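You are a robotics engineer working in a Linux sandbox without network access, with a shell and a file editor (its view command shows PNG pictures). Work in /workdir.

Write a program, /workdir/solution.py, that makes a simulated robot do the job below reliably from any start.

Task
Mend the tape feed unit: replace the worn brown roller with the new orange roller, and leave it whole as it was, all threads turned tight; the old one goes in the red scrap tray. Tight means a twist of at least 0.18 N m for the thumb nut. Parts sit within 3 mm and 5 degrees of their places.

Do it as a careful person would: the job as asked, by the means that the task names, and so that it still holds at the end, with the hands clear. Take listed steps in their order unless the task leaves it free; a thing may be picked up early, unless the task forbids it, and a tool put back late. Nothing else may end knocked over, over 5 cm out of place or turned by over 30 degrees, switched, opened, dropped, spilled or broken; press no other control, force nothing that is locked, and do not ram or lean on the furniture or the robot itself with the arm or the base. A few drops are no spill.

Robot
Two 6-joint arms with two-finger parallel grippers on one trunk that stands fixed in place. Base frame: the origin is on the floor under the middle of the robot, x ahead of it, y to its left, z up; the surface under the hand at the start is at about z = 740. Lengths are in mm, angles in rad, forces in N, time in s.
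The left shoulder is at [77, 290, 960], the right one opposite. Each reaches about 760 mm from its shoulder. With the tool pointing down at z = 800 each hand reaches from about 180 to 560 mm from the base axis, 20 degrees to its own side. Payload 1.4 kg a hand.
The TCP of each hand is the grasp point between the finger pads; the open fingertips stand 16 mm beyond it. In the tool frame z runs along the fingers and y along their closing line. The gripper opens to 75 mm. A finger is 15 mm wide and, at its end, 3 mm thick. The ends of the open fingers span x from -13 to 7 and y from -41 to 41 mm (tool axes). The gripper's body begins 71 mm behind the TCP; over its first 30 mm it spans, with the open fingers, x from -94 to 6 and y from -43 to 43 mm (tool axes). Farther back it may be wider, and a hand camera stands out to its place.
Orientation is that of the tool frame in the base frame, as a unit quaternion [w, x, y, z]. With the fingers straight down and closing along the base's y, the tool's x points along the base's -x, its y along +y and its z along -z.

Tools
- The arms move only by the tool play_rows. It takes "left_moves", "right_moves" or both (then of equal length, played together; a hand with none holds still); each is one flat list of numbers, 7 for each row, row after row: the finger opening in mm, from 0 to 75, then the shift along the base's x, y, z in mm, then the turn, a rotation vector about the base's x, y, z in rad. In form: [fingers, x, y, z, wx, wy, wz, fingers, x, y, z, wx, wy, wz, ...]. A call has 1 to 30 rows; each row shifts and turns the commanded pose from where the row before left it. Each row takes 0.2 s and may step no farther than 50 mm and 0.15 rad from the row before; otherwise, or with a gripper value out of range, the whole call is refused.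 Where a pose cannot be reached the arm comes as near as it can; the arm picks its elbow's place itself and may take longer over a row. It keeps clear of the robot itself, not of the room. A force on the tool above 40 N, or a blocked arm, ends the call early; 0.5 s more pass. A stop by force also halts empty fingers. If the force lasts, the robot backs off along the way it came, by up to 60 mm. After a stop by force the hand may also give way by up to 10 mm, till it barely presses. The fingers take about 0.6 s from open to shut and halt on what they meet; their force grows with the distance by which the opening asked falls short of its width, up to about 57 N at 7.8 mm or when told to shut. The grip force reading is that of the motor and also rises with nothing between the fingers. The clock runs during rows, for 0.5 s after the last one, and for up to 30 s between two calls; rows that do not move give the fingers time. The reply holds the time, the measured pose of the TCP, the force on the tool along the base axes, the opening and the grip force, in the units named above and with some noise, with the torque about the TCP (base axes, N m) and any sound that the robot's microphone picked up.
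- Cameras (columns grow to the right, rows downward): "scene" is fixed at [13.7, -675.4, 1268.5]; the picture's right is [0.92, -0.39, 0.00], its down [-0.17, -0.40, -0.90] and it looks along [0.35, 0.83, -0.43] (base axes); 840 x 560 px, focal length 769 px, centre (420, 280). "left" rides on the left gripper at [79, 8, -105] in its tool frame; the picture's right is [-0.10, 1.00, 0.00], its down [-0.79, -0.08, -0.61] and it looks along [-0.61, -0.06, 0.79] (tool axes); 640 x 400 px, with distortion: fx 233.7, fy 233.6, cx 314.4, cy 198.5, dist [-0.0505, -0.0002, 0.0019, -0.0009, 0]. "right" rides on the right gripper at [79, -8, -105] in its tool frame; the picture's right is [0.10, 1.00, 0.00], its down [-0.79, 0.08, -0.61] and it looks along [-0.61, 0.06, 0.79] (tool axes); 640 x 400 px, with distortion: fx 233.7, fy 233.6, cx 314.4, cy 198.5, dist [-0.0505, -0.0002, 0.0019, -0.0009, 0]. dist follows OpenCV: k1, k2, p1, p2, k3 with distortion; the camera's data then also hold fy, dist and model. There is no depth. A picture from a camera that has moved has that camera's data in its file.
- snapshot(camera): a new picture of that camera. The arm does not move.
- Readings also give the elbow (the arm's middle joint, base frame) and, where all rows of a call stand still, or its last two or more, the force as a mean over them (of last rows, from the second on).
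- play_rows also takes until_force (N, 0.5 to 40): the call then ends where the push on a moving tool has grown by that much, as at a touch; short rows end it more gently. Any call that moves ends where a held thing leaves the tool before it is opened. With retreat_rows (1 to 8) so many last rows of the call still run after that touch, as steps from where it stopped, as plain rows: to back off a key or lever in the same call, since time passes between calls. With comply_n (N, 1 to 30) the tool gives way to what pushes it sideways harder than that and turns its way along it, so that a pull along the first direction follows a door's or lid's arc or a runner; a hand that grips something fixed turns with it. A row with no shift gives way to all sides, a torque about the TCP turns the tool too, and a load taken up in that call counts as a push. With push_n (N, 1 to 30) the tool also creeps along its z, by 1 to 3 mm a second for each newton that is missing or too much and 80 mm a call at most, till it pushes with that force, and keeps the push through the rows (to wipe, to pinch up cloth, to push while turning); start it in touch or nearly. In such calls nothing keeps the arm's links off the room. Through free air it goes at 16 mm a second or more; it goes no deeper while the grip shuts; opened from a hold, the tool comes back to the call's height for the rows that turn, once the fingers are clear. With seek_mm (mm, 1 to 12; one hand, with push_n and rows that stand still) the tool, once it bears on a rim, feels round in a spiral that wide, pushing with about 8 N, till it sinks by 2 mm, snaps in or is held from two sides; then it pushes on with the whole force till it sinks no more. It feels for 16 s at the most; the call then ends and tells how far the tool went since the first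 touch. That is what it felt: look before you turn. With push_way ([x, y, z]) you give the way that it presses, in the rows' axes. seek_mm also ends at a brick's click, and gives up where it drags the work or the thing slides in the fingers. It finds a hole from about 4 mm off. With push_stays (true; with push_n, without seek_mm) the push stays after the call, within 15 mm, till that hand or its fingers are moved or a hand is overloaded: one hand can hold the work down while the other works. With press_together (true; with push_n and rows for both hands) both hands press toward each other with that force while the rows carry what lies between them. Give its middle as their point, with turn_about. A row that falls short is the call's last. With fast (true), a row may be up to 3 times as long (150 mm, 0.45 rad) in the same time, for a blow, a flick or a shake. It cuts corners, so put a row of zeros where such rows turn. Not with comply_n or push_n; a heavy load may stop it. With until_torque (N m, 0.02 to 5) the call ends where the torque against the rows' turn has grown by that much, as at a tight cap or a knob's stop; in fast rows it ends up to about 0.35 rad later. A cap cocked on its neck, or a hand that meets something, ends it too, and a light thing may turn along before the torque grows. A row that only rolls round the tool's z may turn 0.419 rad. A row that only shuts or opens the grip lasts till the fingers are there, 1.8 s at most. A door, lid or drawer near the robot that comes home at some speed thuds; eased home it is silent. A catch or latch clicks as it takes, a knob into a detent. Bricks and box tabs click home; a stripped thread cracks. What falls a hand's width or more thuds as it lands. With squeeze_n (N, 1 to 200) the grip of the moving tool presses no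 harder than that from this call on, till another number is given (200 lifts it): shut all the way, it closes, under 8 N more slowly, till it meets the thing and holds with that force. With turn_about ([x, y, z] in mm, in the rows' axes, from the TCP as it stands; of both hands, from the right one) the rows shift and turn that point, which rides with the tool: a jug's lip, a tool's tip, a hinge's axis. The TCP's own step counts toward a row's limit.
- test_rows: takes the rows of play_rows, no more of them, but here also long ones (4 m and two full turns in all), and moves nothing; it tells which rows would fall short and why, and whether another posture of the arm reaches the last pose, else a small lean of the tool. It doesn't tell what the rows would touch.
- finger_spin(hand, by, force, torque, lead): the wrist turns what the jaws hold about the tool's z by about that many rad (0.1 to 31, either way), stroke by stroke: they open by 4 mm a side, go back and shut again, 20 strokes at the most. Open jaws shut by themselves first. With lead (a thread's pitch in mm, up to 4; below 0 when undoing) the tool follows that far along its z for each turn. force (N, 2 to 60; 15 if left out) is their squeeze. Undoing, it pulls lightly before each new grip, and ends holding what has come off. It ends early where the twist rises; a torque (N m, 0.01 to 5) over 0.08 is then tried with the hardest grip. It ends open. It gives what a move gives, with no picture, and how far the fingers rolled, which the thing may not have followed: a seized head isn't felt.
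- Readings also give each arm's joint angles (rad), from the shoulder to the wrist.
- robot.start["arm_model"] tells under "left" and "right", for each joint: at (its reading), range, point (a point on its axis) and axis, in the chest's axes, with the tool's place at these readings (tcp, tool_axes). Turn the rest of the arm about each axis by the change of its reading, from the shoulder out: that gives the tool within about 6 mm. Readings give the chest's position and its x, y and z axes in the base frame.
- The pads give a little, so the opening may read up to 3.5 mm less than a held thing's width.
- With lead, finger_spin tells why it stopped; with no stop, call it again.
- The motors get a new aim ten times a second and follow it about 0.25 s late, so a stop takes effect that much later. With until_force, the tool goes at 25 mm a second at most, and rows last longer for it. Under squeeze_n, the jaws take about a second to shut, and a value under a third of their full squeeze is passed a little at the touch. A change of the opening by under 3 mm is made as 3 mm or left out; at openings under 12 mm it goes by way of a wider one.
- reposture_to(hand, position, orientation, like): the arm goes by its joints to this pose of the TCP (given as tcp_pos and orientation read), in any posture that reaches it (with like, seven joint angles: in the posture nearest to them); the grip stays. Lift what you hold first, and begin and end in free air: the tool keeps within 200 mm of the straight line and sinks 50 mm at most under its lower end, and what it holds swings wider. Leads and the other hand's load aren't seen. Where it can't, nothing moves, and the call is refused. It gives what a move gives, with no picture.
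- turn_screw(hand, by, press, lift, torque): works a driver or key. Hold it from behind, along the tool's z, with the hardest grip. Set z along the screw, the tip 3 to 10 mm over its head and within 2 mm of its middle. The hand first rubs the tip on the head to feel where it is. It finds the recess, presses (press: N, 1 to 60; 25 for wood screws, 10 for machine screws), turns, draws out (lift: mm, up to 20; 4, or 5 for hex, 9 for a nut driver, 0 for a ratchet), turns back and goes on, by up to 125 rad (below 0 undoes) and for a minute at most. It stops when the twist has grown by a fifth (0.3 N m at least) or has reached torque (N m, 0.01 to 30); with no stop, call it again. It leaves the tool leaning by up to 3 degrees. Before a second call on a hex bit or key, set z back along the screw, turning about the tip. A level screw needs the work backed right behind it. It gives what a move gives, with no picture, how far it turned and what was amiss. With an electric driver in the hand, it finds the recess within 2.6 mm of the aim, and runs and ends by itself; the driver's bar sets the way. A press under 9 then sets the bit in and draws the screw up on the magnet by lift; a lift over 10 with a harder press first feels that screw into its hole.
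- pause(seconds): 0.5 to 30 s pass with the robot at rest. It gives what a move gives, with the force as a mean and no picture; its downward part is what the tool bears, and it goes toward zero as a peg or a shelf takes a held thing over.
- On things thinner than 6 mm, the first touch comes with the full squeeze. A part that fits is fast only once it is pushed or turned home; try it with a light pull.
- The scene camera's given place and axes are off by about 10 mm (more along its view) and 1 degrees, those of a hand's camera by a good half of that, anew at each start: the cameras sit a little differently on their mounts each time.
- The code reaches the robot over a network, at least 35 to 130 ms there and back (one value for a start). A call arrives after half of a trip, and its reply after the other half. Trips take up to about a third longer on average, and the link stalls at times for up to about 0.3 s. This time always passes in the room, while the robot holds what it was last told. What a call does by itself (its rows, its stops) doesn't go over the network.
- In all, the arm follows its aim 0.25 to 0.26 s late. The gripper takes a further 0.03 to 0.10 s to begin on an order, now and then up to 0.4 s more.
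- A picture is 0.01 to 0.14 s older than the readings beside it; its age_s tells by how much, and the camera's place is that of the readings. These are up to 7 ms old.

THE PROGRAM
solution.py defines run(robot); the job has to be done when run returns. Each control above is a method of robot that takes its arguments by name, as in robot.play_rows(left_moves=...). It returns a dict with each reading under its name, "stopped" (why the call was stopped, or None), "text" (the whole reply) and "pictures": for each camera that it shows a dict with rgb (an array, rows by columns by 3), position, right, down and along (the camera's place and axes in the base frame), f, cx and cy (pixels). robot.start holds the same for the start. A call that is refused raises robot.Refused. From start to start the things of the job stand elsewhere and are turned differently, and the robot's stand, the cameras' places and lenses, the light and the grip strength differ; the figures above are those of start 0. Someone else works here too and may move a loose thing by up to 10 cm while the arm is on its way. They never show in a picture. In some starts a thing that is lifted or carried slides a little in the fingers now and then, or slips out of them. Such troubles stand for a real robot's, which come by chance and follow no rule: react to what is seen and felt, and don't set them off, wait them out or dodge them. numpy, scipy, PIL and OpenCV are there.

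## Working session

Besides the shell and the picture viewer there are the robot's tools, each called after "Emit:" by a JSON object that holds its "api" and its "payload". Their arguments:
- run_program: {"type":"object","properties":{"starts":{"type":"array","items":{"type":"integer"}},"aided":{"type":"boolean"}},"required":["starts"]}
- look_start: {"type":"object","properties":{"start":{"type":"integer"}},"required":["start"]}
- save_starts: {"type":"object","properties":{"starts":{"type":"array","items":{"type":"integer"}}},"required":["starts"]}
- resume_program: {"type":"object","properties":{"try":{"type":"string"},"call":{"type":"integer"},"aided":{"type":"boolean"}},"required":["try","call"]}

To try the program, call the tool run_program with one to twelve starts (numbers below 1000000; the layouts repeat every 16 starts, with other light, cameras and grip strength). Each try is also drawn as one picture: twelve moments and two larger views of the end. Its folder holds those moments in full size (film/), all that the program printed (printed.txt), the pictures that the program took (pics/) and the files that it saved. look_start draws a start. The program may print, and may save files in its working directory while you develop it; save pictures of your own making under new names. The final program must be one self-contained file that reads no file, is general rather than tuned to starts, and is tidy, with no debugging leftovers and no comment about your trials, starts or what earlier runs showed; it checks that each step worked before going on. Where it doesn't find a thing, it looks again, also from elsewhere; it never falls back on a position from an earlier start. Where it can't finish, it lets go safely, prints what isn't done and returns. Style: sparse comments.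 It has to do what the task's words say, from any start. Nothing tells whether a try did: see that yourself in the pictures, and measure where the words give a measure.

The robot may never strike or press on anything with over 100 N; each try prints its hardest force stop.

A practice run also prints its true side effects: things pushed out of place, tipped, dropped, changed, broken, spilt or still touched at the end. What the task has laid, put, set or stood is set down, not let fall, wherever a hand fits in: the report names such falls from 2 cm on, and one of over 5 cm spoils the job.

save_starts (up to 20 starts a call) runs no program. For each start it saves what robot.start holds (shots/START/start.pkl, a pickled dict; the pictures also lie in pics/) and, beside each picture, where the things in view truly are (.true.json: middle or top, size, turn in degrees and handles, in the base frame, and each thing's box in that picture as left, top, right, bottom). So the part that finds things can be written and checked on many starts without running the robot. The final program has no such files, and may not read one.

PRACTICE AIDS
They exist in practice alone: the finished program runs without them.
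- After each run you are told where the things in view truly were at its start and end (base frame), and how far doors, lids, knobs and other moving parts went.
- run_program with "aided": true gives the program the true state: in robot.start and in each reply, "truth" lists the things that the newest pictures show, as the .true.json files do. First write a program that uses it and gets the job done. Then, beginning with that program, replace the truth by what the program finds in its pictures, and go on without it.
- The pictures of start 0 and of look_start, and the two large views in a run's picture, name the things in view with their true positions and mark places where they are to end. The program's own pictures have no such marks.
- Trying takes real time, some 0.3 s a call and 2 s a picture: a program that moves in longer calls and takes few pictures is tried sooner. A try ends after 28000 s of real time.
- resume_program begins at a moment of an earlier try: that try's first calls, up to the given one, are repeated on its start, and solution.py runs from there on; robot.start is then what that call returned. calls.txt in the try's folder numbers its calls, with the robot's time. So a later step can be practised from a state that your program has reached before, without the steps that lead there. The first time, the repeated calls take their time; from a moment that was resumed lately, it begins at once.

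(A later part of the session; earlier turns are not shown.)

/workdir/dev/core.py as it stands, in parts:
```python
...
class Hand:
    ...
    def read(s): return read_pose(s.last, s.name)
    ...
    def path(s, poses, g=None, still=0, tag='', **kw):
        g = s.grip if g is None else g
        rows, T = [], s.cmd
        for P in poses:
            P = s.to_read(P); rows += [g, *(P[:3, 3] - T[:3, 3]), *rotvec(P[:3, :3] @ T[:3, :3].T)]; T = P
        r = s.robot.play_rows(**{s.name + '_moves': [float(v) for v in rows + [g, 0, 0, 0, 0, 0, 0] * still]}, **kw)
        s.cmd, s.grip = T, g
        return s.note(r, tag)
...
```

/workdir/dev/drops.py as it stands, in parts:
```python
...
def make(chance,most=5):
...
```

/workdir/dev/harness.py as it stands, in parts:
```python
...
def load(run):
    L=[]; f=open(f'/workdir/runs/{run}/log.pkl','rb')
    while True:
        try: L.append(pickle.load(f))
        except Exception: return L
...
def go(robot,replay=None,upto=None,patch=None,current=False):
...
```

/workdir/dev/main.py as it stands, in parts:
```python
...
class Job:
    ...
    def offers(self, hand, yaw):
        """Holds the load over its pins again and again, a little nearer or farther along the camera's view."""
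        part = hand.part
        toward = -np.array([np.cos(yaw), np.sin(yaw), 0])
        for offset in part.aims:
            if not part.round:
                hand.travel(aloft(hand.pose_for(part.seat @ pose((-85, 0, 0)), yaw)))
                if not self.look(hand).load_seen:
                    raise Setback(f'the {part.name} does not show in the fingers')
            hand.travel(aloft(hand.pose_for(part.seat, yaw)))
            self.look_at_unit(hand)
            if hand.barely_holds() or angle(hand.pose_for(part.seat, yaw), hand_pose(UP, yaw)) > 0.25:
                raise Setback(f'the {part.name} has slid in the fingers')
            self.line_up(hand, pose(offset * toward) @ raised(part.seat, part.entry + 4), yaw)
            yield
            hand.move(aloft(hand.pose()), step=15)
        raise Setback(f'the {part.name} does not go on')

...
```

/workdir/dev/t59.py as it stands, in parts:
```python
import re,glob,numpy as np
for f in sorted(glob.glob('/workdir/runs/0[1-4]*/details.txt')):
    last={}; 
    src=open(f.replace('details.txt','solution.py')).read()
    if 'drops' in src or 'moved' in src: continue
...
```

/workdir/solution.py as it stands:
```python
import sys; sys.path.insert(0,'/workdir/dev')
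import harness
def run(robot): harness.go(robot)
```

```bash
cd /workdir; cat > dev/t64.py <<'E'
"""natural slips: where, and where the thing ended"""
import re,glob,numpy as np
n=0
for f in sorted(glob.glob('/workdir/runs/0[1-9]*/details.txt')):
    src=open(f.replace('details.txt','solution.py')).read()
    if 'drops' in src or 'moved' in src: continue
    lines=open(f).read().split('\n'); n+=1
    for i,l in enumerate(lines):
        if 'slipped' in l or 'has slid' in l:
            j=max(k for k in range(i) if 'shut<' in lines[k]); t0=float(lines[j].split()[1])
            p=[x for x in lines[:i] if ' pad ' in x][-1]
            nxt=[x for x in lines[i:] if re.match(r'\s+spot .* True',x)][:1]
            e=re.search(r'\[([^\]]*)\] err.*tilt (.*)',nxt[0]) if nxt else None
            print(f.split('/')[-2],l[18:42],lines[j].split()[3],'+%.1fs'%(float(p.split()[1])-t0),p.split()[3],re.search(r'pad (\[.*?\])',p).group(1),e.groups() if e else None)
print(n)
E
python dev/t64.py
```

```text
020_start32 thumb nut slipped out of shut<unscrew +6.6s move<travel [300.2 102.9 866.3] ('-79.9  93.2 -40.2', '0/180')
020_start33 bridge slipped out of th shut<pick +1.8s move<pick [267.1  12.  827.6] ('-192.7   -1.7  -36.9', '0/0')
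020_start38 bridge slipped out of th shut<pick +12.0s sink<put_on [408.6 -27.7 831.2] (' 0.   0.  30.2', '0/0')
022_start52 thumb nut slipped out of shut<pick +1.9s move<pick [ 331.1 -137.9  862.6] (' -49.3 -156.9  -29. ', '90/90')
022_start53 bridge has slid in the f shut<pick +5.4s move<travel [367.1 -87.5 865.5] ('-134.5  -92.   -36.5', '0/0')
022_start59 thumb nut slipped out of shut<unscrew +8.8s move<set_down [271.4 -73.9 779.8] ('-103.7  -54.8  -28.8', '90/90')
034_start118 thumb nut slipped out of shut<pick +4.2s move<travel [332.9  15.2 864.7] ('-140.3   38.1  -29.1', '90/90')
034_start122 thumb nut slipped out of shut<unscrew +6.9s move<travel [311.5   9.3 862.3] ('-117.2   98.7  -24.8', '180/180')
041_start124 thumb nut slipped out of shut<unscrew +8.0s move<set_down [ 360.1 -173.3  816.2] ('-104.7  -46.3  -40.2', '0/0')
041_start124 bridge slipped out of th shut<pick +4.1s move<pick [ 464.8 -132.2  863.4] ('-43.4  -0.3   1. ', '0/180')
041_start125 thumb nut slipped out of shut<pick +1.9s move<pick [357.4 -41.7 819.9] ('-106.6   41.1  -40. ', '0/0')
041_start127 thumb nut has slid in th shut<pick +7.1s move<travel [377.6 120.4 865. ] ('-103.9   32.5  -41. ', '0/0')
041_start132 bridge slipped out of th shut<pick +3.8s move<pick [364.2  10.5 863.3] (' 0.   0.  29.7', '0/0')
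042_start140 thumb nut slipped out of shut<unscrew +7.4s move<travel [355.2 -90.2 865.7] ('-91.4  36.  -40.6', '0/0')
042_start144 bridge has slid in the f shut<pick +6.4s move<travel [365.1 -28.3 865.8] ('-135.3   91.3  -39.7', '0/0')
042_start145 bridge slipped out of th shut<pick +4.8s move<travel [420.8 165.9 863.4] ('-62.5 111.3 -47.3', '0/180')
042_start146 bridge slipped out of th shut<pick +5.7s move<travel [345.6 193.8 864.8] ('-28.3  62.4  -1.5', '0/0')
042_start147 bridge slipped out of th shut<pick +1.6s move<pick [309.2 100.1 841.2] ('-66.7 187.  -41.4', '0/0')
043_start151 bridge slipped out of th shut<pick +3.8s move<pick [416.1  16.7 842. ] (' 0.   0.  29.6', '0/0')
043_start151 bridge has slid in the f shut<pick +5.3s move<travel [417.5  16.  866.2] ('-87.4 177.6 -42.1', '0/0')
043_start153 bridge slipped out of th shut<pick +8.8s move<set_down [308.8 155.7 758.3] ('-61.7 193.4 -41. ', '0/0')
043_start154 bridge has slid in the f shut<pick +5.3s move<travel [421.9 -36.9 863.7] ('-59.5 195.1 -42.7', '0/0')
043_start155 bridge has slid in the f shut<pick +6.1s move<travel [376.3 -30.9 865.9] ('-61.2 194.8 -41.2', '0/0')
043_start156 thumb nut slipped out of shut<unscrew +9.1s move<set_down [ 357.6 -176.8  771. ] ('-104.4  -48.   -40.7', '0/0')
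043_start159 thumb nut slipped out of shut<pick +1.4s move<pick [314.5 -74.9 830.5] (' -60.3 -135.   -39.8', '0/0')
044_start158 thumb nut slipped out of shut<pick +3.1s move<pick [ 441.5 -141.   864.6] (' -66.9 -217.5  -39.2', '0/0')
044_start164 thumb nut slipped out of shut<pick +3.9s move<travel [363.   74.6 864.3] None
83
```

```bash
cd /workdir; cat > dev/t65.py <<'E'
"""spot error after a sighting, by share seen"""
import re,glob,sys,numpy as np
R=[]
for f in sorted(sum([glob.glob(f'/workdir/runs/{p}_*/details.txt') for p in sys.argv[1:]],[])):
    lines=open(f).read().split('\n')
    for i,l in enumerate(lines[:-1]):
        k=re.match(r'#\d+ look (\S+) .*?((?:unit \S+ )+)sighted True',l)
        if not k: continue
        fits=[tuple(map(float,x)) for x in re.findall(r'unit ([\d.]+)\([^)]*\)/([\d.]+)',k.group(2))]
        mt,seen=max(fits)
        e=re.match(r'\s+spot (thumb|orange|bridge).* True .*err \[([^\]]*)\] tilt 0/0',lines[i+1])
        if e: R.append((mt,seen,*map(float,e.group(2).split()),k.group(1).startswith('close_in')))
        elif re.match(r'\s+spot .* False',lines[i+1]) and 'close_in' in k.group(1): print(f.split('/')[-2],l[:150],lines[i+1][:100])
R=np.array(R)
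for low in (0,1):
  for a,b in((.3,.42),(.42,.5),(.5,.65),(.65,.8),(.8,1.01)):
    for c,d in((.6,.85),(.85,1.01)):
        S=R[(R[:,1]>=a)&(R[:,1]<b)&(R[:,0]>=c)&(R[:,0]<d)&(R[:,5]==low)]
        if len(S): print('low' if low else 'high',f'seen {a}-{b} match {c}-{d} n={len(S)} xy rms {np.sqrt((S[:,2:4]**2).sum(1).mean()):.1f} z mean {S[:,4].mean():.1f} sd {S[:,4].std():.1f} max {abs(S[:,4]).max():.1f}')
E
python dev/t65.py 041 042 043 044;  n=$(grep -n "close by" runs/044_start158/details.txt | head -1 | cut -d: -f1); sed -n "$((n-7)),$((n+10))p" runs/044_start158/details.txt | cut -c1-260; python - <<'E'
import sys; sys.path.insert(0,'/workdir/dev')
import harness
L=harness.load('044_start164')
for i in range(280,300):
    n,k,r=L[i]; print(i,n,r.get('time'),[t['centre'] for t in r.get('truth') or [] if t['name']=='thumb nut'],[r[k] for k in r if 'heard' in k])
E
```

```text
041_start130 #162 look close_in<pick<fetch unit 0.81(0.69)/0.53 unit 0.88(0.78)/0.54 sighted True shift [-25.3  -4.1   3.3] [ 7.8 -3.4  5.3]      spot orange roller False [93] roll 1.00(0.68)/1.00 roll 1.00(0.67)/1.00 fing 0.74(0.57)/1.00  
044_start158 #301 look close_in<pick<fetch unit 0.89(0.89)/0.41 sighted True shift [ 1.6 -1.8  1.7] [ 1.3  0.5 -1.8]      spot thumb nut False nut 0.00(0.00)/0.00 nut 1.00(0.98)/0.28 nut 0.00(0.00)/0.00 nut 0.08(0.04)
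044_start168 #143 look close_in<pick<fetch unit 0.80(0.74)/0.37 sighted True shift [1.5 2.3 9.4] [ 2.  -1.6 -1.8]      spot orange roller False [118] roll 0.68(0.56)/0.81 roll 0.68(0.56)/0.81 roll 0.58(0.56)/1.00  
high seen 0.3-0.42 match 0.85-1.01 n=22 xy rms 1.2 z mean -0.8 sd 0.8 max 2.2
high seen 0.42-0.5 match 0.85-1.01 n=18 xy rms 1.2 z mean 0.0 sd 1.3 max 3.4
high seen 0.5-0.65 match 0.85-1.01 n=37 xy rms 1.0 z mean -0.1 sd 1.3 max 4.1
high seen 0.65-0.8 match 0.6-0.85 n=11 xy rms 1.4 z mean 0.6 sd 1.9 max 4.0
high seen 0.65-0.8 match 0.85-1.01 n=29 xy rms 1.3 z mean -0.3 sd 0.9 max 2.5
high seen 0.8-1.01 match 0.6-0.85 n=11 xy rms 1.6 z mean -0.5 sd 1.3 max 2.6
high seen 0.8-1.01 match 0.85-1.01 n=118 xy rms 1.2 z mean -0.5 sd 1.0 max 3.2
low seen 0.3-0.42 match 0.6-0.85 n=6 xy rms 4.5 z mean 1.0 sd 2.7 max 6.6
low seen 0.3-0.42 match 0.85-1.01 n=18 xy rms 1.7 z mean -0.9 sd 1.7 max 3.3
low seen 0.42-0.5 match 0.6-0.85 n=13 xy rms 3.9 z mean -0.3 sd 1.7 max 4.5
low seen 0.42-0.5 match 0.85-1.01 n=11 xy rms 1.8 z mean -0.9 sd 1.3 max 2.7
low seen 0.5-0.65 match 0.6-0.85 n=9 xy rms 3.3 z mean 0.5 sd 2.0 max 3.4
low seen 0.5-0.65 match 0.85-1.01 n=19 xy rms 2.6 z mean 1.3 sd 1.8 max 6.9
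low seen 0.65-0.8 match 0.6-0.85 n=43 xy rms 1.9 z mean -0.2 sd 1.3 max 3.0
low seen 0.65-0.8 match 0.85-1.01 n=2 xy rms 1.8 z mean -2.1 sd 0.3 max 2.4
low seen 0.8-1.01 match 0.6-0.85 n=4 xy rms 1.6 z mean 1.0 sd 2.3 max 3.7
low seen 0.8-1.01 match 0.85-1.01 n=1 xy rms 1.2 z mean -1.4 sd 0.0 max 1.4
#297 483.9 r move<travel pad [ 297.1 -380.8  970.2] yaw 0 F [ 1.  -1.2 -2.2] tq -0.04 g 39.6  
#298 486.7 l move<travel pad [441.2 164.2 866. ] yaw 60 F [ 2.3 -1.3  0.9] tq -0.05 g 40.7  
#299 look find<close_in<pick unit 1.00(0.92)/0.41 sighted True shift [ 1.5 -2.1  3.1] [ 1.1  0.6 -1.8]
     spot thumb nut True [26] nut 1.00(0.95)/1.00 nut 0.82(0.81)/1.00 nut 0.73(0.70)/1.00 [-28.8 149.  -41.9] err [ 0.2  1.5 -1.9] tilt 0/0
#300 488.7 l move<travel pad [440.2 163.7 778.7] yaw 60 F [ 1.2 -0.5  2. ] tq 0.01 g 40.7  
#301 look close_in<pick<fetch unit 0.89(0.89)/0.41 sighted True shift [ 1.6 -1.8  1.7] [ 1.3  0.5 -1.8]
     spot thumb nut False nut 0.00(0.00)/0.00 nut 1.00(0.98)/0.28 nut 0.00(0.00)/0.00 nut 0.08(0.04)/1.00  
Trying again: the thumb nut does not show from close by.
#302 490.8 l move<recover pad [441.5 164.  860.5] yaw 60 F [-1.2 -0.6 -2.3] tq -0.04 g 40.7  
#303 491.7 l move<travel pad [440.9 163.8 862.6] yaw 60 F [ 3.7 -0.8 -2.1] tq 0.01 g 40.7  
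#304 look find<close_in<pick unit 1.00(0.99)/0.40 sighted True shift [ 1.6 -1.2  2.3] [ 1.1  0.8 -1.7]
     spot thumb nut True [27] nut 0.99(0.92)/1.00 nut 0.79(0.76)/1.00 nut 0.79(0.76)/1.00 [ 49.8 172.3 -41.8] err [ 1.8  1.8 -1.8] tilt 0/0
#305 497.3 l move<travel pad [518.2 189.2 866.9] yaw -90 F [-7.2  0.6 -1.3] tq 0.0 g 40.7  
#306 look find<close_in<pick  sighted False shift [ 1.6 -1.2  2.3] [ 1.1  0.8 -1.7]
     spot thumb nut True [26] nut 1.00(0.94)/1.00 nut 0.77(0.76)/1.00 nut 0.77(0.74)/1.00 [ 42.  168.5 -47. ] err [-6. -2. -7.] tilt 0/0
#307 499.6 l move<travel pad [512.8 185.2 775.5] yaw -90 F [-7.1  1.3  1.8] tq 0.03 g 40.7  
#308 look close_in<pick<fetch  sighted False shift [ 1.6 -1.2  2.3] [ 1.1  0.8 -1.7]
     spot thumb nut True nut 1.00(0.97)/1.00 [ 43.1 167.9 -41.7] err [-4.9 -2.6 -1.7] tilt 0/0
280 play_rows 443.5 [[334.0, 158.0, 748.0], [367.0, -49.0, 826.0]] []
281 play_rows 445.4 [[334.0, 157.0, 860.0], [367.0, -49.0, 826.0]] []
282 play_rows 447.4 [[157.0, 353.0, 753.0], [367.0, -49.0, 826.0]] []
283 play_rows 448.4 [[155.0, 674.0, 21.0], [367.0, -49.0, 826.0]] ['thud, thud']
284 play_rows 449.2 [[306.0, 1083.0, 13.0], [367.0, -49.0, 826.0]] []
285 snapshot None [[313.0, 1117.0, 13.0], [367.0, -49.0, 826.0]] []
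286 play_rows 453.4 [[640.0, 2788.0, 13.0], [367.0, -49.0, 826.0]] []
287 snapshot None [[644.0, 2810.0, 13.0], [367.0, -49.0, 826.0]] []
288 play_rows 457.2 [[753.0, 2877.0, 13.0], [367.0, -49.0, 826.0]] []
289 snapshot None [[753.0, 2877.0, 13.0], [367.0, -49.0, 826.0]] []
290 play_rows 461.4 [[753.0, 2877.0, 13.0], [367.0, -49.0, 826.0]] []
291 snapshot None [[753.0, 2877.0, 13.0], [367.0, -49.0, 826.0]] []
292 play_rows 464.5 [[753.0, 2877.0, 13.0], [367.0, -49.0, 826.0]] []
293 snapshot None [[753.0, 2877.0, 13.0], [367.0, -49.0, 826.0]] []
294 play_rows 470.1 [[753.0, 2877.0, 13.0], [367.0, -49.0, 826.0]] []
295 snapshot None [[753.0, 2877.0, 13.0], [367.0, -49.0, 826.0]] []
296 play_rows 474.1 [[753.0, 2877.0, 13.0], [367.0, -49.0, 826.0]] []
297 snapshot None [[753.0, 2877.0, 13.0], [367.0, -49.0, 826.0]] []
298 play_rows 476.9 [[753.0, 2877.0, 13.0], [367.0, -49.0, 826.0]] []
299 snapshot None [[753.0, 2877.0, 13.0], [367.0, -49.0, 826.0]] []
```

Emit:
{"api": "run_program", "payload": {"starts": [169,170,171,172,173,174,175,176,177,178,179,180], "aided": true}}

```text
start 169: the program ran to its end; ended at 577 s after 337 calls; force stops 0; side effects: none; picture: runs/045_start169/film.png
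truly, at the start (base frame, mm): blue pinch roller middle [367.0, -53.0, 794.0], turned -90.0 degrees; orange roller middle [274.0, -220.0, 751.0], turned 95.0 degrees; bearing bridge middle [367.0, -37.0, 814.0], turned -90.0 degrees; thumb nut middle [367.0, 25.0, 826.0], turned -90.0 degrees; thumb nut middle [367.0, -99.0, 826.0], turned -90.0 degrees; worn brown roller middle [367.0, -20.0, 791.0], turned -90.0 degrees; red scrap tray inside top [417.0, 263.0, 744.0], turned -87.0 degrees; red scrap tray middle [417.0, 263.0, 757.0], turned -87.0 degrees; leaflet middle [642.0, -138.0, 873.0], turned -83.0 degrees
truly, at the end (base frame, mm): blue pinch roller middle [367.0, -53.0, 794.0], turned -90.0 degrees; orange roller middle [367.0, -20.0, 791.0], turned 110.0 degrees; bearing bridge middle [367.0, -37.0, 814.0], turned -90.0 degrees; thumb nut middle [367.0, 25.0, 826.0], turned -71.0 degrees; thumb nut middle [367.0, -99.0, 826.0], turned -98.0 degrees; worn brown roller middle [415.0, 262.0, 755.0], turned -90.0 degrees; red scrap tray inside top [417.0, 263.0, 744.0], turned -87.0 degrees; red scrap tray middle [417.0, 263.0, 757.0], turned -87.0 degrees; leaflet middle [642.0, -138.0, 873.0], turned -83.0 degrees

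start 170: the program ran to its end; ended at 557 s after 332 calls; force stops 0; side effects: none; picture: runs/045_start170/film.png
truly, at the start (base frame, mm): blue pinch roller middle [417.0, -53.0, 794.0], turned -90.0 degrees; orange roller middle [362.0, -219.0, 751.0], turned -71.0 degrees; bearing bridge middle [417.0, -37.0, 814.0], turned -90.0 degrees; thumb nut middle [417.0, 25.0, 826.0], turned -90.0 degrees; thumb nut middle [417.0, -99.0, 826.0], turned -90.0 degrees; worn brown roller middle [417.0, -20.0, 791.0], turned -90.0 degrees; red scrap tray inside top [467.0, 263.0, 744.0], turned -87.0 degrees; leaflet middle [616.0, -80.0, 873.0], turned -93.0 degrees; red scrap tray middle [467.0, 263.0, 757.0], turned -87.0 degrees
truly, at the end (base frame, mm): blue pinch roller middle [417.0, -53.0, 794.0], turned -90.0 degrees; orange roller middle [417.0, -20.0, 791.0], turned 18.0 degrees; bearing bridge middle [417.0, -37.0, 814.0], turned -90.0 degrees; thumb nut middle [417.0, 25.0, 826.0], turned -97.0 degrees; thumb nut middle [417.0, -99.0, 826.0], turned -30.0 degrees; worn brown roller middle [467.0, 268.0, 755.0], turned -90.0 degrees; red scrap tray inside top [467.0, 263.0, 744.0], turned -87.0 degrees; red scrap tray middle [467.0, 263.0, 757.0], turned -87.0 degrees

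start 171: the program ran to its end; ended at 544 s after 328 calls; force stops 0; side effects: none; picture: runs/045_start171/film.png
truly, at the start (base frame, mm): blue pinch roller middle [367.0, -53.0, 794.0], turned -90.0 degrees; orange roller middle [290.0, -173.0, 751.0], turned 109.0 degrees; bearing bridge middle [367.0, -37.0, 814.0], turned -90.0 degrees; thumb nut middle [367.0, 25.0, 826.0], turned -90.0 degrees; thumb nut middle [367.0, -99.0, 826.0], turned -90.0 degrees; worn brown roller middle [367.0, -20.0, 791.0], turned -90.0 degrees; red scrap tray inside top [417.0, 263.0, 744.0], turned -87.0 degrees; leaflet middle [542.0, -140.0, 873.0], turned -96.0 degrees; red scrap tray middle [417.0, 263.0, 757.0], turned -87.0 degrees
truly, at the end (base frame, mm): blue pinch roller middle [367.0, -53.0, 794.0], turned -90.0 degrees; orange roller middle [367.0, -20.0, 791.0], turned 153.0 degrees; bearing bridge middle [367.0, -37.0, 814.0], turned -90.0 degrees; thumb nut middle [367.0, 25.0, 826.0], turned -96.0 degrees; thumb nut middle [367.0, -99.0, 826.0], turned 0.0 degrees; worn brown roller middle [415.0, 261.0, 755.0], turned -97.0 degrees; red scrap tray inside top [417.0, 263.0, 744.0], turned -87.0 degrees; red scrap tray middle [417.0, 263.0, 757.0], turned -87.0 degrees; leaflet middle [542.0, -140.0, 873.0], turned -96.0 degrees

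start 172: the program ran to its end; ended at 638 s after 386 calls; force stops 0; side effects: none; picture: runs/045_start172/film.png
truly, at the start (base frame, mm): blue pinch roller middle [467.0, -153.0, 794.0], turned -90.0 degrees; orange roller middle [453.0, -289.0, 751.0], turned 117.0 degrees; bearing bridge middle [467.0, -137.0, 814.0], turned -90.0 degrees; thumb nut middle [467.0, -75.0, 826.0], turned -90.0 degrees; thumb nut middle [467.0, -199.0, 826.0], turned -90.0 degrees; worn brown roller middle [467.0, -120.0, 791.0], turned -90.0 degrees; red scrap tray inside top [517.0, 163.0, 744.0], turned -87.0 degrees; red scrap tray middle [517.0, 163.0, 757.0], turned -87.0 degrees; leaflet middle [641.0, -170.0, 873.0], turned -84.0 degrees
truly, at the end (base frame, mm): blue pinch roller middle [467.0, -153.0, 794.0], turned -90.0 degrees; orange roller middle [467.0, -120.0, 791.0], turned -92.0 degrees; bearing bridge middle [467.0, -137.0, 814.0], turned -90.0 degrees; thumb nut middle [467.0, -75.0, 826.0], turned -79.0 degrees; thumb nut middle [467.0, -199.0, 826.0], turned 24.0 degrees; worn brown roller middle [516.0, 164.0, 755.0], turned -89.0 degrees; red scrap tray inside top [517.0, 163.0, 744.0], turned -87.0 degrees; red scrap tray middle [517.0, 163.0, 757.0], turned -87.0 degrees; leaflet middle [641.0, -170.0, 873.0], turned -84.0 degrees

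start 173: the program ran to its end; ended at 579 s after 374 calls; force stops 0; side effects: none; picture: runs/045_start173/film.png
truly, at the start (base frame, mm): blue pinch roller middle [467.0, -103.0, 794.0], turned -90.0 degrees; orange roller middle [427.0, -425.0, 751.0], turned -115.0 degrees; bearing bridge middle [467.0, -87.0, 814.0], turned -90.0 degrees; thumb nut middle [467.0, -25.0, 826.0], turned -90.0 degrees; thumb nut middle [467.0, -149.0, 826.0], turned -90.0 degrees; worn brown roller middle [467.0, -70.0, 791.0], turned -90.0 degrees; red scrap tray inside top [517.0, 213.0, 744.0], turned -87.0 degrees; red scrap tray middle [517.0, 213.0, 757.0], turned -87.0 degrees
truly, at the end (base frame, mm): blue pinch roller middle [467.0, -103.0, 794.0], turned -90.0 degrees; orange roller middle [467.0, -70.0, 791.0], turned -25.0 degrees; bearing bridge middle [467.0, -87.0, 814.0], turned -90.0 degrees; thumb nut middle [467.0, -25.0, 826.0], turned 117.0 degrees; thumb nut middle [467.0, -149.0, 826.0], turned 139.0 degrees; worn brown roller middle [515.0, 211.0, 755.0], turned -90.0 degrees; red scrap tray inside top [517.0, 213.0, 744.0], turned -87.0 degrees; red scrap tray middle [517.0, 213.0, 757.0], turned -87.0 degrees

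start 174: the program ran to its end; ended at 563 s after 340 calls; force stops 0; side effects: none; picture: runs/045_start174/film.png
truly, at the start (base frame, mm): blue pinch roller middle [467.0, -3.0, 794.0], turned -90.0 degrees; orange roller middle [331.0, -33.0, 751.0], turned 159.0 degrees; bearing bridge middle [467.0, 13.0, 814.0], turned -90.0 degrees; thumb nut middle [467.0, 75.0, 826.0], turned -90.0 degrees; thumb nut middle [467.0, -49.0, 826.0], turned -90.0 degrees; worn brown roller middle [467.0, 30.0, 791.0], turned -90.0 degrees; red scrap tray inside top [517.0, 313.0, 744.0], turned -87.0 degrees; red scrap tray middle [517.0, 313.0, 757.0], turned -87.0 degrees
truly, at the end (base frame, mm): blue pinch roller middle [467.0, -3.0, 794.0], turned -90.0 degrees; orange roller middle [467.0, 30.0, 791.0], turned 69.0 degrees; bearing bridge middle [467.0, 13.0, 814.0], turned -90.0 degrees; thumb nut middle [467.0, 75.0, 826.0], turned -87.0 degrees; thumb nut middle [467.0, -49.0, 826.0], turned -36.0 degrees; worn brown roller middle [519.0, 315.0, 755.0], turned -75.0 degrees; red scrap tray inside top [517.0, 313.0, 744.0], turned -87.0 degrees; red scrap tray middle [517.0, 313.0, 757.0], turned -87.0 degrees

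start 175: the program ran to its end; ended at 575 s after 332 calls; force stops 0; side effects: none; picture: runs/045_start175/film.png
truly, at the start (base frame, mm): blue pinch roller middle [367.0, 47.0, 794.0], turned -90.0 degrees; orange roller middle [215.0, 18.0, 751.0], turned -36.0 degrees; bearing bridge middle [367.0, 63.0, 814.0], turned -90.0 degrees; thumb nut middle [367.0, 125.0, 826.0], turned -90.0 degrees; thumb nut middle [367.0, 1.0, 826.0], turned -90.0 degrees; worn brown roller middle [367.0, 80.0, 791.0], turned -90.0 degrees; red scrap tray inside top [417.0, 363.0, 744.0], turned -87.0 degrees; red scrap tray middle [417.0, 363.0, 757.0], turned -87.0 degrees; leaflet middle [656.0, 37.0, 873.0], turned -79.0 degrees
truly, at the end (base frame, mm): blue pinch roller middle [367.0, 47.0, 794.0], turned -90.0 degrees; orange roller middle [367.0, 80.0, 791.0], turned -36.0 degrees; bearing bridge middle [367.0, 63.0, 814.0], turned -90.0 degrees; thumb nut middle [367.0, 125.0, 826.0], turned 52.0 degrees; thumb nut middle [367.0, 1.0, 826.0], turned -141.0 degrees; worn brown roller middle [411.0, 372.0, 755.0], turned -69.0 degrees; red scrap tray inside top [417.0, 363.0, 744.0], turned -87.0 degrees; red scrap tray middle [417.0, 363.0, 757.0], turned -87.0 degrees
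Trying again: the thumb nut slipped out of the fingers.
Trying again: the left hand fell short.

start 176: the program ran to its end; ended at 569 s after 340 calls; force stops 0; side effects: none; picture: runs/045_start176/film.png
truly, at the start (base frame, mm): blue pinch roller middle [367.0, -53.0, 794.0], turned -90.0 degrees; orange roller middle [273.0, 4.0, 751.0], turned 21.0 degrees; bearing bridge middle [367.0, -37.0, 814.0], turned -90.0 degrees; thumb nut middle [367.0, 25.0, 826.0], turned -90.0 degrees; thumb nut middle [367.0, -99.0, 826.0], turned -90.0 degrees; worn brown roller middle [367.0, -20.0, 791.0], turned -90.0 degrees; red scrap tray inside top [417.0, 263.0, 744.0], turned -87.0 degrees; leaflet middle [566.0, -110.0, 873.0], turned -94.0 degrees; red scrap tray middle [417.0, 263.0, 757.0], turned -87.0 degrees
truly, at the end (base frame, mm): blue pinch roller middle [367.0, -53.0, 794.0], turned -90.0 degrees; orange roller middle [367.0, -20.0, 791.0], turned 8.0 degrees; bearing bridge middle [367.0, -37.0, 814.0], turned -90.0 degrees; thumb nut middle [367.0, 25.0, 826.0], turned -88.0 degrees; thumb nut middle [367.0, -99.0, 826.0], turned 138.0 degrees; worn brown roller middle [418.0, 265.0, 755.0], turned -89.0 degrees; red scrap tray inside top [417.0, 263.0, 744.0], turned -87.0 degrees; red scrap tray middle [417.0, 263.0, 757.0], turned -87.0 degrees; leaflet middle [566.0, -110.0, 873.0], turned -94.0 degrees

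start 177: the program ran to its end; ended at 576 s after 362 calls; force stops 0; side effects: none; picture: runs/045_start177/film.png
truly, at the start (base frame, mm): blue pinch roller middle [467.0, -3.0, 794.0], turned -90.0 degrees; orange roller middle [363.0, -53.0, 751.0], turned -35.0 degrees; bearing bridge middle [467.0, 13.0, 814.0], turned -90.0 degrees; thumb nut middle [467.0, 75.0, 826.0], turned -90.0 degrees; thumb nut middle [467.0, -49.0, 826.0], turned -90.0 degrees; worn brown roller middle [467.0, 30.0, 791.0], turned -90.0 degrees; red scrap tray inside top [517.0, 313.0, 744.0], turned -87.0 degrees; red scrap tray middle [517.0, 313.0, 757.0], turned -87.0 degrees
truly, at the end (base frame, mm): blue pinch roller middle [467.0, -3.0, 794.0], turned -90.0 degrees; orange roller middle [467.0, 30.0, 791.0], turned -124.0 degrees; bearing bridge middle [467.0, 13.0, 814.0], turned -90.0 degrees; thumb nut middle [467.0, 75.0, 826.0], turned 75.0 degrees; thumb nut middle [467.0, -49.0, 826.0], turned -32.0 degrees; worn brown roller middle [518.0, 316.0, 755.0], turned -75.0 degrees; red scrap tray inside top [517.0, 313.0, 744.0], turned -87.0 degrees; red scrap tray middle [517.0, 313.0, 757.0], turned -87.0 degrees

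start 178: the program ran to its end; ended at 568 s after 358 calls; force stops 0; side effects: none; picture: runs/045_start178/film.png
truly, at the start (base frame, mm): blue pinch roller middle [367.0, 47.0, 794.0], turned -90.0 degrees; orange roller middle [226.0, 15.0, 751.0], turned 153.0 degrees; bearing bridge middle [367.0, 63.0, 814.0], turned -90.0 degrees; thumb nut middle [367.0, 125.0, 826.0], turned -90.0 degrees; thumb nut middle [367.0, 1.0, 826.0], turned -90.0 degrees; worn brown roller middle [367.0, 80.0, 791.0], turned -90.0 degrees; red scrap tray inside top [417.0, 363.0, 744.0], turned -87.0 degrees; red scrap tray middle [417.0, 363.0, 757.0], turned -87.0 degrees; leaflet middle [660.0, -12.0, 873.0], turned -86.0 degrees
truly, at the end (base frame, mm): blue pinch roller middle [367.0, 47.0, 794.0], turned -90.0 degrees; orange roller middle [367.0, 80.0, 791.0], turned -163.0 degrees; bearing bridge middle [367.0, 63.0, 814.0], turned -90.0 degrees; thumb nut middle [367.0, 125.0, 826.0], turned -85.0 degrees; thumb nut middle [367.0, 1.0, 826.0], turned -4.0 degrees; worn brown roller middle [423.0, 364.0, 755.0], turned -75.0 degrees; red scrap tray inside top [418.0, 364.0, 744.0], turned -87.0 degrees; red scrap tray middle [418.0, 364.0, 757.0], turned -87.0 degrees

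start 179: the program ran to its end; ended at 560 s after 331 calls; force stops 0; side effects: none; picture: runs/045_start179/film.png
truly, at the start (base frame, mm): blue pinch roller middle [367.0, -103.0, 794.0], turned -90.0 degrees; orange roller middle [237.0, -138.0, 751.0], turned 128.0 degrees; bearing bridge middle [367.0, -87.0, 814.0], turned -90.0 degrees; thumb nut middle [367.0, -25.0, 826.0], turned -90.0 degrees; thumb nut middle [367.0, -149.0, 826.0], turned -90.0 degrees; worn brown roller middle [367.0, -70.0, 791.0], turned -90.0 degrees; red scrap tray inside top [417.0, 213.0, 744.0], turned -87.0 degrees; red scrap tray middle [417.0, 213.0, 757.0], turned -87.0 degrees; leaflet middle [648.0, -213.0, 873.0], turned -97.0 degrees
truly, at the end (base frame, mm): blue pinch roller middle [367.0, -103.0, 794.0], turned -90.0 degrees; orange roller middle [367.0, -70.0, 791.0], turned 127.0 degrees; bearing bridge middle [367.0, -87.0, 814.0], turned -90.0 degrees; thumb nut middle [367.0, -25.0, 826.0], turned 165.0 degrees; thumb nut middle [367.0, -149.0, 826.0], turned -33.0 degrees; worn brown roller middle [417.0, 206.0, 755.0], turned -100.0 degrees; red scrap tray inside top [417.0, 213.0, 744.0], turned -87.0 degrees; red scrap tray middle [417.0, 213.0, 757.0], turned -87.0 degrees; leaflet middle [648.0, -213.0, 873.0], turned -97.0 degrees
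Trying again: the bridge slipped out of the fingers.

start 180: the program ran to its end; ended at 590 s after 359 calls; force stops 0; side effects: none; picture: runs/045_start180/film.png
truly, at the start (base frame, mm): blue pinch roller middle [367.0, -3.0, 794.0], turned -90.0 degrees; orange roller middle [284.0, -74.0, 751.0], turned -79.0 degrees; bearing bridge middle [367.0, 13.0, 814.0], turned -90.0 degrees; thumb nut middle [367.0, 75.0, 826.0], turned -90.0 degrees; thumb nut middle [367.0, -49.0, 826.0], turned -90.0 degrees; worn brown roller middle [367.0, 30.0, 791.0], turned -90.0 degrees; red scrap tray inside top [417.0, 313.0, 744.0], turned -87.0 degrees; red scrap tray middle [417.0, 313.0, 757.0], turned -87.0 degrees; leaflet middle [659.0, 129.0, 873.0], turned -88.0 degrees
truly, at the end (base frame, mm): blue pinch roller middle [367.0, -3.0, 794.0], turned -90.0 degrees; orange roller middle [367.0, 30.0, 791.0], turned -19.0 degrees; bearing bridge middle [367.0, 13.0, 814.0], turned -90.0 degrees; thumb nut middle [367.0, 75.0, 826.0], turned -82.0 degrees; thumb nut middle [367.0, -49.0, 826.0], turned -79.0 degrees; worn brown roller middle [419.0, 313.0, 755.0], turned -90.0 degrees; red scrap tray inside top [417.0, 313.0, 744.0], turned -87.0 degrees; red scrap tray middle [417.0, 313.0, 757.0], turned -87.0 degrees
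```

```bash
cd /workdir; cat > dev/t66.py <<'E'
"""near misses"""
import re,glob,sys,numpy as np
for f in sorted(sum([glob.glob(f'/workdir/runs/{p}_*/details.txt') for p in sys.argv[1:]],[])):
    t=open(f).read(); lines=t.split('\n')
    off=[k for k in re.findall(r'look look_at_unit<offers<(\w+)',t)]
    lu=len(re.findall(r'look look_at_unit<line_up',t))
    tw=[]; cur=[]
    for i,l in enumerate(lines):
        if ' move<tighten' in l: fr=float(re.search(r'tq (\S+)',l).group(1)); cur=[]
        elif re.match(r'#\d+ \S+ . tighten',l): cur.append(float(re.search(r'tq (\S+)',l).group(1))-fr)
        elif 'release<tighten' in l: tw.append(round(sorted(cur)[-3],2))
    lifts=[float(x) for x in re.findall(r'lift \S+ nut ([\d.]+)\(',t)]
    loads=[float(x) for x in re.findall(r'look \S+ (?:nut|roll|brid) ([\d.]+)\(',t)]
    un=[max(map(float,re.findall(r'unit ([\d.]+)\(',l)),default=0) for l in lines if 'look look_at_unit' in l]
    F=max(np.linalg.norm([float(x) for x in k.split()]) for k in re.findall(r' move\S* pad .*? F \[(.*?)\]',t))
    snd=[(l.split()[3],l.split('heard:')[1].strip()) for l in lines if 'heard' in l]
    print(f.split('/')[-2],'offers',len(off),'lineups',lu,'tw',tw,'lift',min(l for l in lifts if l>0),'load',min(loads),'unit',min(un),f'F {F:.0f}',snd,'strokes',t.count('shut<unscrew'),t.count('shut<run_down'))
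E
python dev/t66.py 043 044 045
```

```text
043_start136 offers 4 lineups 14 tw [0.37, 0.36] lift 0.88 load 0.43 unit 0.89 F 11 [] strokes 20 18
043_start148 offers 4 lineups 9 tw [0.23, 0.34] lift 0.85 load 0.56 unit 0.9 F 8 [] strokes 20 18
043_start149 offers 4 lineups 12 tw [0.32, 0.34] lift 0.9 load 0.67 unit 0.84 F 9 [] strokes 21 19
043_start150 offers 4 lineups 12 tw [0.33, 0.28] lift 0.92 load 0.34 unit 0.88 F 11 [] strokes 21 19
043_start151 offers 4 lineups 9 tw [0.36] lift 0.92 load 0.48 unit 0.88 F 8 [] strokes 20 9
043_start152 offers 4 lineups 16 tw [0.32, 0.23] lift 0.93 load 0.28 unit 0.78 F 8 [] strokes 20 19
043_start153 offers 4 lineups 10 tw [0.36, 0.39] lift 0.88 load 0.35 unit 0.88 F 12 [] strokes 21 20
043_start154 offers 5 lineups 14 tw [0.31, 0.31] lift 0.86 load 0.35 unit 0.83 F 11 [] strokes 21 18
043_start155 offers 4 lineups 8 tw [] lift 0.52 load 0.38 unit 0.91 F 10 [] strokes 20 0
043_start156 offers 5 lineups 23 tw [0.35, 0.34] lift 0.91 load 0.47 unit 0.92 F 11 [] strokes 20 18
043_start157 offers 5 lineups 15 tw [0.37, 0.4] lift 0.73 load 0.46 unit 0.89 F 14 [] strokes 22 20
043_start159 offers 4 lineups 11 tw [0.3, 0.4] lift 0.22 load 0.49 unit 0.89 F 17 [] strokes 20 18
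044_start151 offers 4 lineups 14 tw [0.44, 0.37] lift 0.91 load 0.22 unit 0.9 F 10 [] strokes 20 20
044_start155 offers 4 lineups 12 tw [0.35, 0.37] lift 0.57 load 0.38 unit 0.91 F 7 [] strokes 20 20
044_start158 offers 4 lineups 14 tw [0.34, 0.34] lift 0.69 load 0.41 unit 0.9 F 12 [] strokes 20 19
044_start160 offers 4 lineups 10 tw [0.38, 0.32] lift 0.85 load 0.0 unit 0.83 F 10 [] strokes 21 18
044_start161 offers 4 lineups 21 tw [0.31, 0.35] lift 0.9 load 0.22 unit 0.83 F 11 [] strokes 20 18
044_start162 offers 4 lineups 10 tw [0.33, 0.3] lift 0.88 load 0.15 unit 0.89 F 16 [] strokes 21 20
044_start163 offers 4 lineups 13 tw [0.4, 0.39] lift 0.74 load 0.47 unit 0.82 F 11 [] strokes 21 19
044_start164 offers 3 lineups 11 tw [0.32] lift 0.14 load 0.38 unit 0.9 F 12 [('release<recover', 'thud, thud')] strokes 21 9
044_start165 offers 4 lineups 16 tw [0.42, 0.34] lift 0.83 load 0.64 unit 0.83 F 10 [] strokes 20 20
044_start166 offers 4 lineups 13 tw [0.4, 0.39] lift 0.87 load 0.29 unit 0.88 F 10 [] strokes 20 19
044_start167 offers 4 lineups 13 tw [0.35, 0.44] lift 0.9 load 0.43 unit 0.9 F 9 [] strokes 20 20
044_start168 offers 4 lineups 13 tw [0.36, 0.35] lift 0.93 load 0.34 unit 0.79 F 10 [] strokes 20 18
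045_start169 offers 4 lineups 13 tw [0.39, 0.31] lift 0.8 load 0.24 unit 0.83 F 7 [] strokes 20 19
045_start170 offers 4 lineups 12 tw [0.33, 0.33] lift 0.9 load 0.48 unit 0.95 F 9 [] strokes 20 18
045_start171 offers 4 lineups 10 tw [0.33, 0.35] lift 0.83 load 0.21 unit 0.86 F 8 [] strokes 20 19
045_start172 offers 4 lineups 20 tw [0.33, 0.38] lift 0.92 load 0.49 unit 0.92 F 11 [] strokes 21 20
045_start173 offers 4 lineups 16 tw [0.35, 0.41] lift 0.93 load 0.45 unit 0.95 F 12 [] strokes 22 20
045_start174 offers 4 lineups 9 tw [0.37, 0.4] lift 0.92 load 0.23 unit 0.89 F 11 [] strokes 21 19
045_start175 offers 4 lineups 10 tw [0.43, 0.42] lift 0.84 load 0.25 unit 0.9 F 9 [] strokes 21 19
045_start176 offers 4 lineups 16 tw [0.36, 0.32] lift 0.88 load 0.31 unit 0.82 F 9 [] strokes 21 19
045_start177 offers 4 lineups 17 tw [0.3, 0.34] lift 0.88 load 0.24 unit 0.88 F 13 [] strokes 21 19
045_start178 offers 4 lineups 13 tw [0.32, 0.31] lift 0.91 load 0.62 unit 0.85 F 11 [] strokes 20 20
045_start179 offers 4 lineups 9 tw [0.33, 0.45] lift 0.9 load 0.34 unit 0.87 F 10 [] strokes 21 19
045_start180 offers 5 lineups 21 tw [0.3, 0.3] lift 0.81 load 0.57 unit 0.93 F 10 [] strokes 20 19
```

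```bash
cd /workdir; for r in 043_start148 043_start152; do grep -E "tighten|run_down<screw_on.*stopped" runs/$r/details.txt | cut -c1-110; echo; done
```

```text
#245 417.1 r run_down<screw_on pad [362.9 -50.4 831. ] yaw -64 F [3.4 4.6 2.1] tq -0.21 g 24.6 stopped in row 
#248 421.6 r move<tighten pad [364.1 -50.9 829.4] yaw 134 F [3.7 2.2 0.4] tq 0.07 g 39.6  
#249 423.3 r shut<tighten pad [364.7 -50.5 829.7] yaw 134 F [-4.1 -2.5 -0.1] tq -0.02 g 25.1  
#250 424.5 r tighten<screw_on pad [364.3 -49.3 830.2] yaw 125 F [-1.2 -0.8  0.1] tq 0.22 g 24.8  
#251 425.8 r tighten<screw_on pad [364.4 -48.2 830.4] yaw 116 F [3.6 1.7 0.6] tq 0.3 g 24.4  
#252 427.1 r tighten<screw_on pad [364.7 -46.9 831. ] yaw 107 F [3.9 3.8 0.8] tq 0.36 g 24.8  
#253 428.4 r tighten<screw_on pad [365.2 -48.3 830.8] yaw 96 F [-2.1 -1.3  0.3] tq 0.12 g 24.8  
#254 429.6 r tighten<screw_on pad [365.4 -47.2 831. ] yaw 86 F [2.8 1.5 1.8] tq 0.23 g 24.4  
#255 430.8 r tighten<screw_on pad [366.8 -47.2 831.5] yaw 78 F [1.5 0.1 0.8] tq 0.43 g 24.6  
#256 432.0 r tighten<screw_on pad [368.7 -45.9 831.4] yaw 67 F [3.  1.9 1.6] tq 0.3 g 24.8  
#257 433.2 r tighten<screw_on pad [367.5 -47.3 831.7] yaw 57 F [ 1.8  0.9 -0.2] tq 0.21 g 24.4  
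#258 434.2 r release<tighten pad [365.4 -48.3 831.2] yaw 56 F [2.5 0.6 0.1] tq 0.08 g 40.5  
#312 546.8 l run_down<screw_on pad [361.4  75.2 828.4] yaw -138 F [-0.2 -0.7  2. ] tq -0.08 g 24.8 stopped in 
#315 551.3 l move<tighten pad [364.3  74.  829.1] yaw 59 F [ 4.2 -2.8 -0.5] tq 0.02 g 39.8  
#316 553.0 l shut<tighten pad [364.7  74.  830. ] yaw 59 F [ 4.5 -2.9  0.8] tq 0.06 g 24.6  
#317 554.4 l tighten<screw_on pad [364.3  73.2 830.4] yaw 51 F [ 3.6 -2.9 -0.6] tq 0.34 g 24.8  
#318 555.6 l tighten<screw_on pad [365.7  74.2 830.4] yaw 41 F [ 5.9 -4.   2.7] tq 0.29 g 24.8  
#319 556.9 l tighten<screw_on pad [367.6  74.8 830.4] yaw 30 F [ 2.1 -1.6  0.1] tq 0.1 g 24.6  
#320 558.1 l tighten<screw_on pad [367.5  74.1 830.4] yaw 22 F [ 3.4 -3.3 -0.3] tq 0.37 g 24.4  
#321 559.3 l tighten<screw_on pad [368.8  73.4 830.2] yaw 12 F [ 5.  -3.5  0.5] tq 0.36 g 24.8  
#322 560.5 l tighten<screw_on pad [370.4  72.3 830.9] yaw 2 F [ 5.7 -3.2  0.1] tq 0.2 g 24.8  
#323 561.7 l tighten<screw_on pad [369.1  71.7 830.5] yaw -8 F [ 1.7 -2.2  0. ] tq 0.24 g 24.4  
#324 563.0 l tighten<screw_on pad [370.6  70.7 831.1] yaw -17 F [ 5.3 -5.3  0. ] tq 0.43 g 24.6  
#325 564.0 l release<tighten pad [366.9  73.  830.4] yaw -19 F [ 3.2 -2.4 -0.1] tq 0.08 g 39.6  

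#258 424.9 r run_down<screw_on pad [ 423.8 -141.9  831.3] yaw 110 F [-5.5 -1.5  0.3] tq -0.26 g 24.6 stopped i
#261 427.9 r move<tighten pad [ 423.6 -147.7  830.2] yaw 115 F [ 5.7  2.  -0.8] tq 0.06 g 40.5  
#262 429.3 r shut<tighten pad [ 425.8 -146.5  830.3] yaw 114 F [ 4.7  1.9 -0.6] tq -0.04 g 24.6  
#263 430.6 r tighten<screw_on pad [ 425.4 -145.9  830.2] yaw 106 F [2.8 0.4 0.8] tq 0.35 g 24.6  
#264 432.1 r tighten<screw_on pad [ 425.6 -145.   830.3] yaw 97 F [6.  1.7 0.8] tq 0.37 g 24.9  
#265 433.3 r tighten<screw_on pad [ 425.8 -143.   829.8] yaw 86 F [-1.  -0.9  0. ] tq 0.21 g 24.9  
#266 434.5 r tighten<screw_on pad [ 426.6 -143.   829.7] yaw 77 F [2.2 1.6 0.1] tq 0.38 g 24.3  
#267 435.7 r tighten<screw_on pad [ 427.3 -143.   829.9] yaw 68 F [ 6.   1.6 -0.1] tq 0.52 g 24.6  
#268 436.9 r tighten<screw_on pad [ 426.6 -144.8  829.8] yaw 58 F [ 2.1  1.  -0.9] tq 0.37 g 24.9  
#269 438.2 r tighten<screw_on pad [ 426.7 -145.2  829.8] yaw 47 F [4.5 0.9 0. ] tq 0.21 g 24.6  
#270 439.4 r tighten<screw_on pad [ 426.9 -145.5  829.8] yaw 39 F [ 4.7  1.5 -0.4] tq 0.45 g 24.6  
#271 440.4 r release<tighten pad [ 424.8 -145.   829.7] yaw 37 F [ 3.7  1.8 -1.3] tq 0.08 g 39.6  
#323 543.7 r run_down<screw_on pad [424.9 -24.2 830.5] yaw -66 F [5.3 3.8 2.1] tq -0.25 g 24.3 stopped in row 
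#326 548.0 r move<tighten pad [423.2 -23.1 828.4] yaw 129 F [ 6.6  5.  -0.5] tq 0.06 g 40.5  
#327 549.9 r shut<tighten pad [425.5 -21.8 828.6] yaw 129 F [1.4 2.3 0. ] tq -0.04 g 24.9  
#328 551.2 r tighten<screw_on pad [424.9 -20.5 828.6] yaw 120 F [5.8 4.9 0.8] tq 0.17 g 24.6  
#329 552.4 r tighten<screw_on pad [424.8 -18.7 828.9] yaw 111 F [6.2 4.  0.4] tq 0.34 g 24.3  
#330 553.6 r tighten<screw_on pad [425.6 -17.2 828.7] yaw 102 F [ 8.3  6.8 -0.1] tq 0.29 g 24.9  
#331 554.8 r tighten<screw_on pad [426.  -19.3 828.6] yaw 91 F [ 8.5  4.7 -0.2] tq 0.23 g 24.9  
#332 556.0 r tighten<screw_on pad [426.5 -19.1 828.2] yaw 82 F [-6.3 -5.6 -0.5] tq 0.29 g 24.3  
#333 557.2 r tighten<screw_on pad [427.7 -17.6 828.5] yaw 73 F [ 6.6  5.3 -0.8] tq 0.39 g 24.9  
#334 558.4 r tighten<screw_on pad [427.  -19.8 828.3] yaw 62 F [ 0.4 -0.2  0.8] tq 0.18 g 24.9  
#335 559.6 r tighten<screw_on pad [427.1 -19.6 828.6] yaw 52 F [ 8.9  6.9 -0.1] tq 0.23 g 24.6  
#336 560.6 r release<tighten pad [424.3 -20.7 829. ] yaw 51 F [-2.  -1.3 -2. ] tq 0.09 g 40.5  
```

```bash
cd /workdir; cat dev/drops.py; cat > solution.py <<'E'
import sys; sys.path.insert(0,'/workdir/dev')
import harness, drops
def run(robot): harness.go(robot,patch=drops.make({'thumb nut':.45,'bridge':.6,'worn roller':.0,'orange roller':.2}))
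E
```

```text
"""Dev only: lets held parts fall at random moments, to practise the recovery."""
import numpy as np
def make(chance,most=5):
    def patch(m,rec):
        seed=int(abs(sum(rec.start['left_tcp_pos'])*1e3+sum(rec.start['right_tcp_pos'])*7e4)); rng=np.random.default_rng(seed)
        play=m.Hand.play; st=dict(left=None,count=0,was={})
        def p(h,steps,**o):
            if not h.holding:
                st['was'][h.name]=False; return play(h,steps,**o)
            if not st['was'].get(h.name):
                st['was'][h.name]=True
                c=chance.get(h.part.name,0)
                st['left']=(int(rng.integers(3,16)) if rng.random()<.7 else int(rng.integers(16,60))) if rng.random()<c and st['count']<most else None
            if st['left'] is None or o: return play(h,steps,**o)
            if st['left']>len(steps): st['left']-=len(steps); return play(h,steps,**o)
            k=st['left']; st['left']=None; st['count']+=1
            if play(h,steps[:k]): return True
            print(f'Trying FORCED DROP of {h.part.name} at {(m.inv(rec.job.unit.pose)@h.load_pose())[:3,3].round()} #{rec.n}')
            h.holding=False; play(h,[(h.width+7,None)]); h.holding=True
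            return play(h,[(0,None)])
        m.Hand.play=p
    return patch
```

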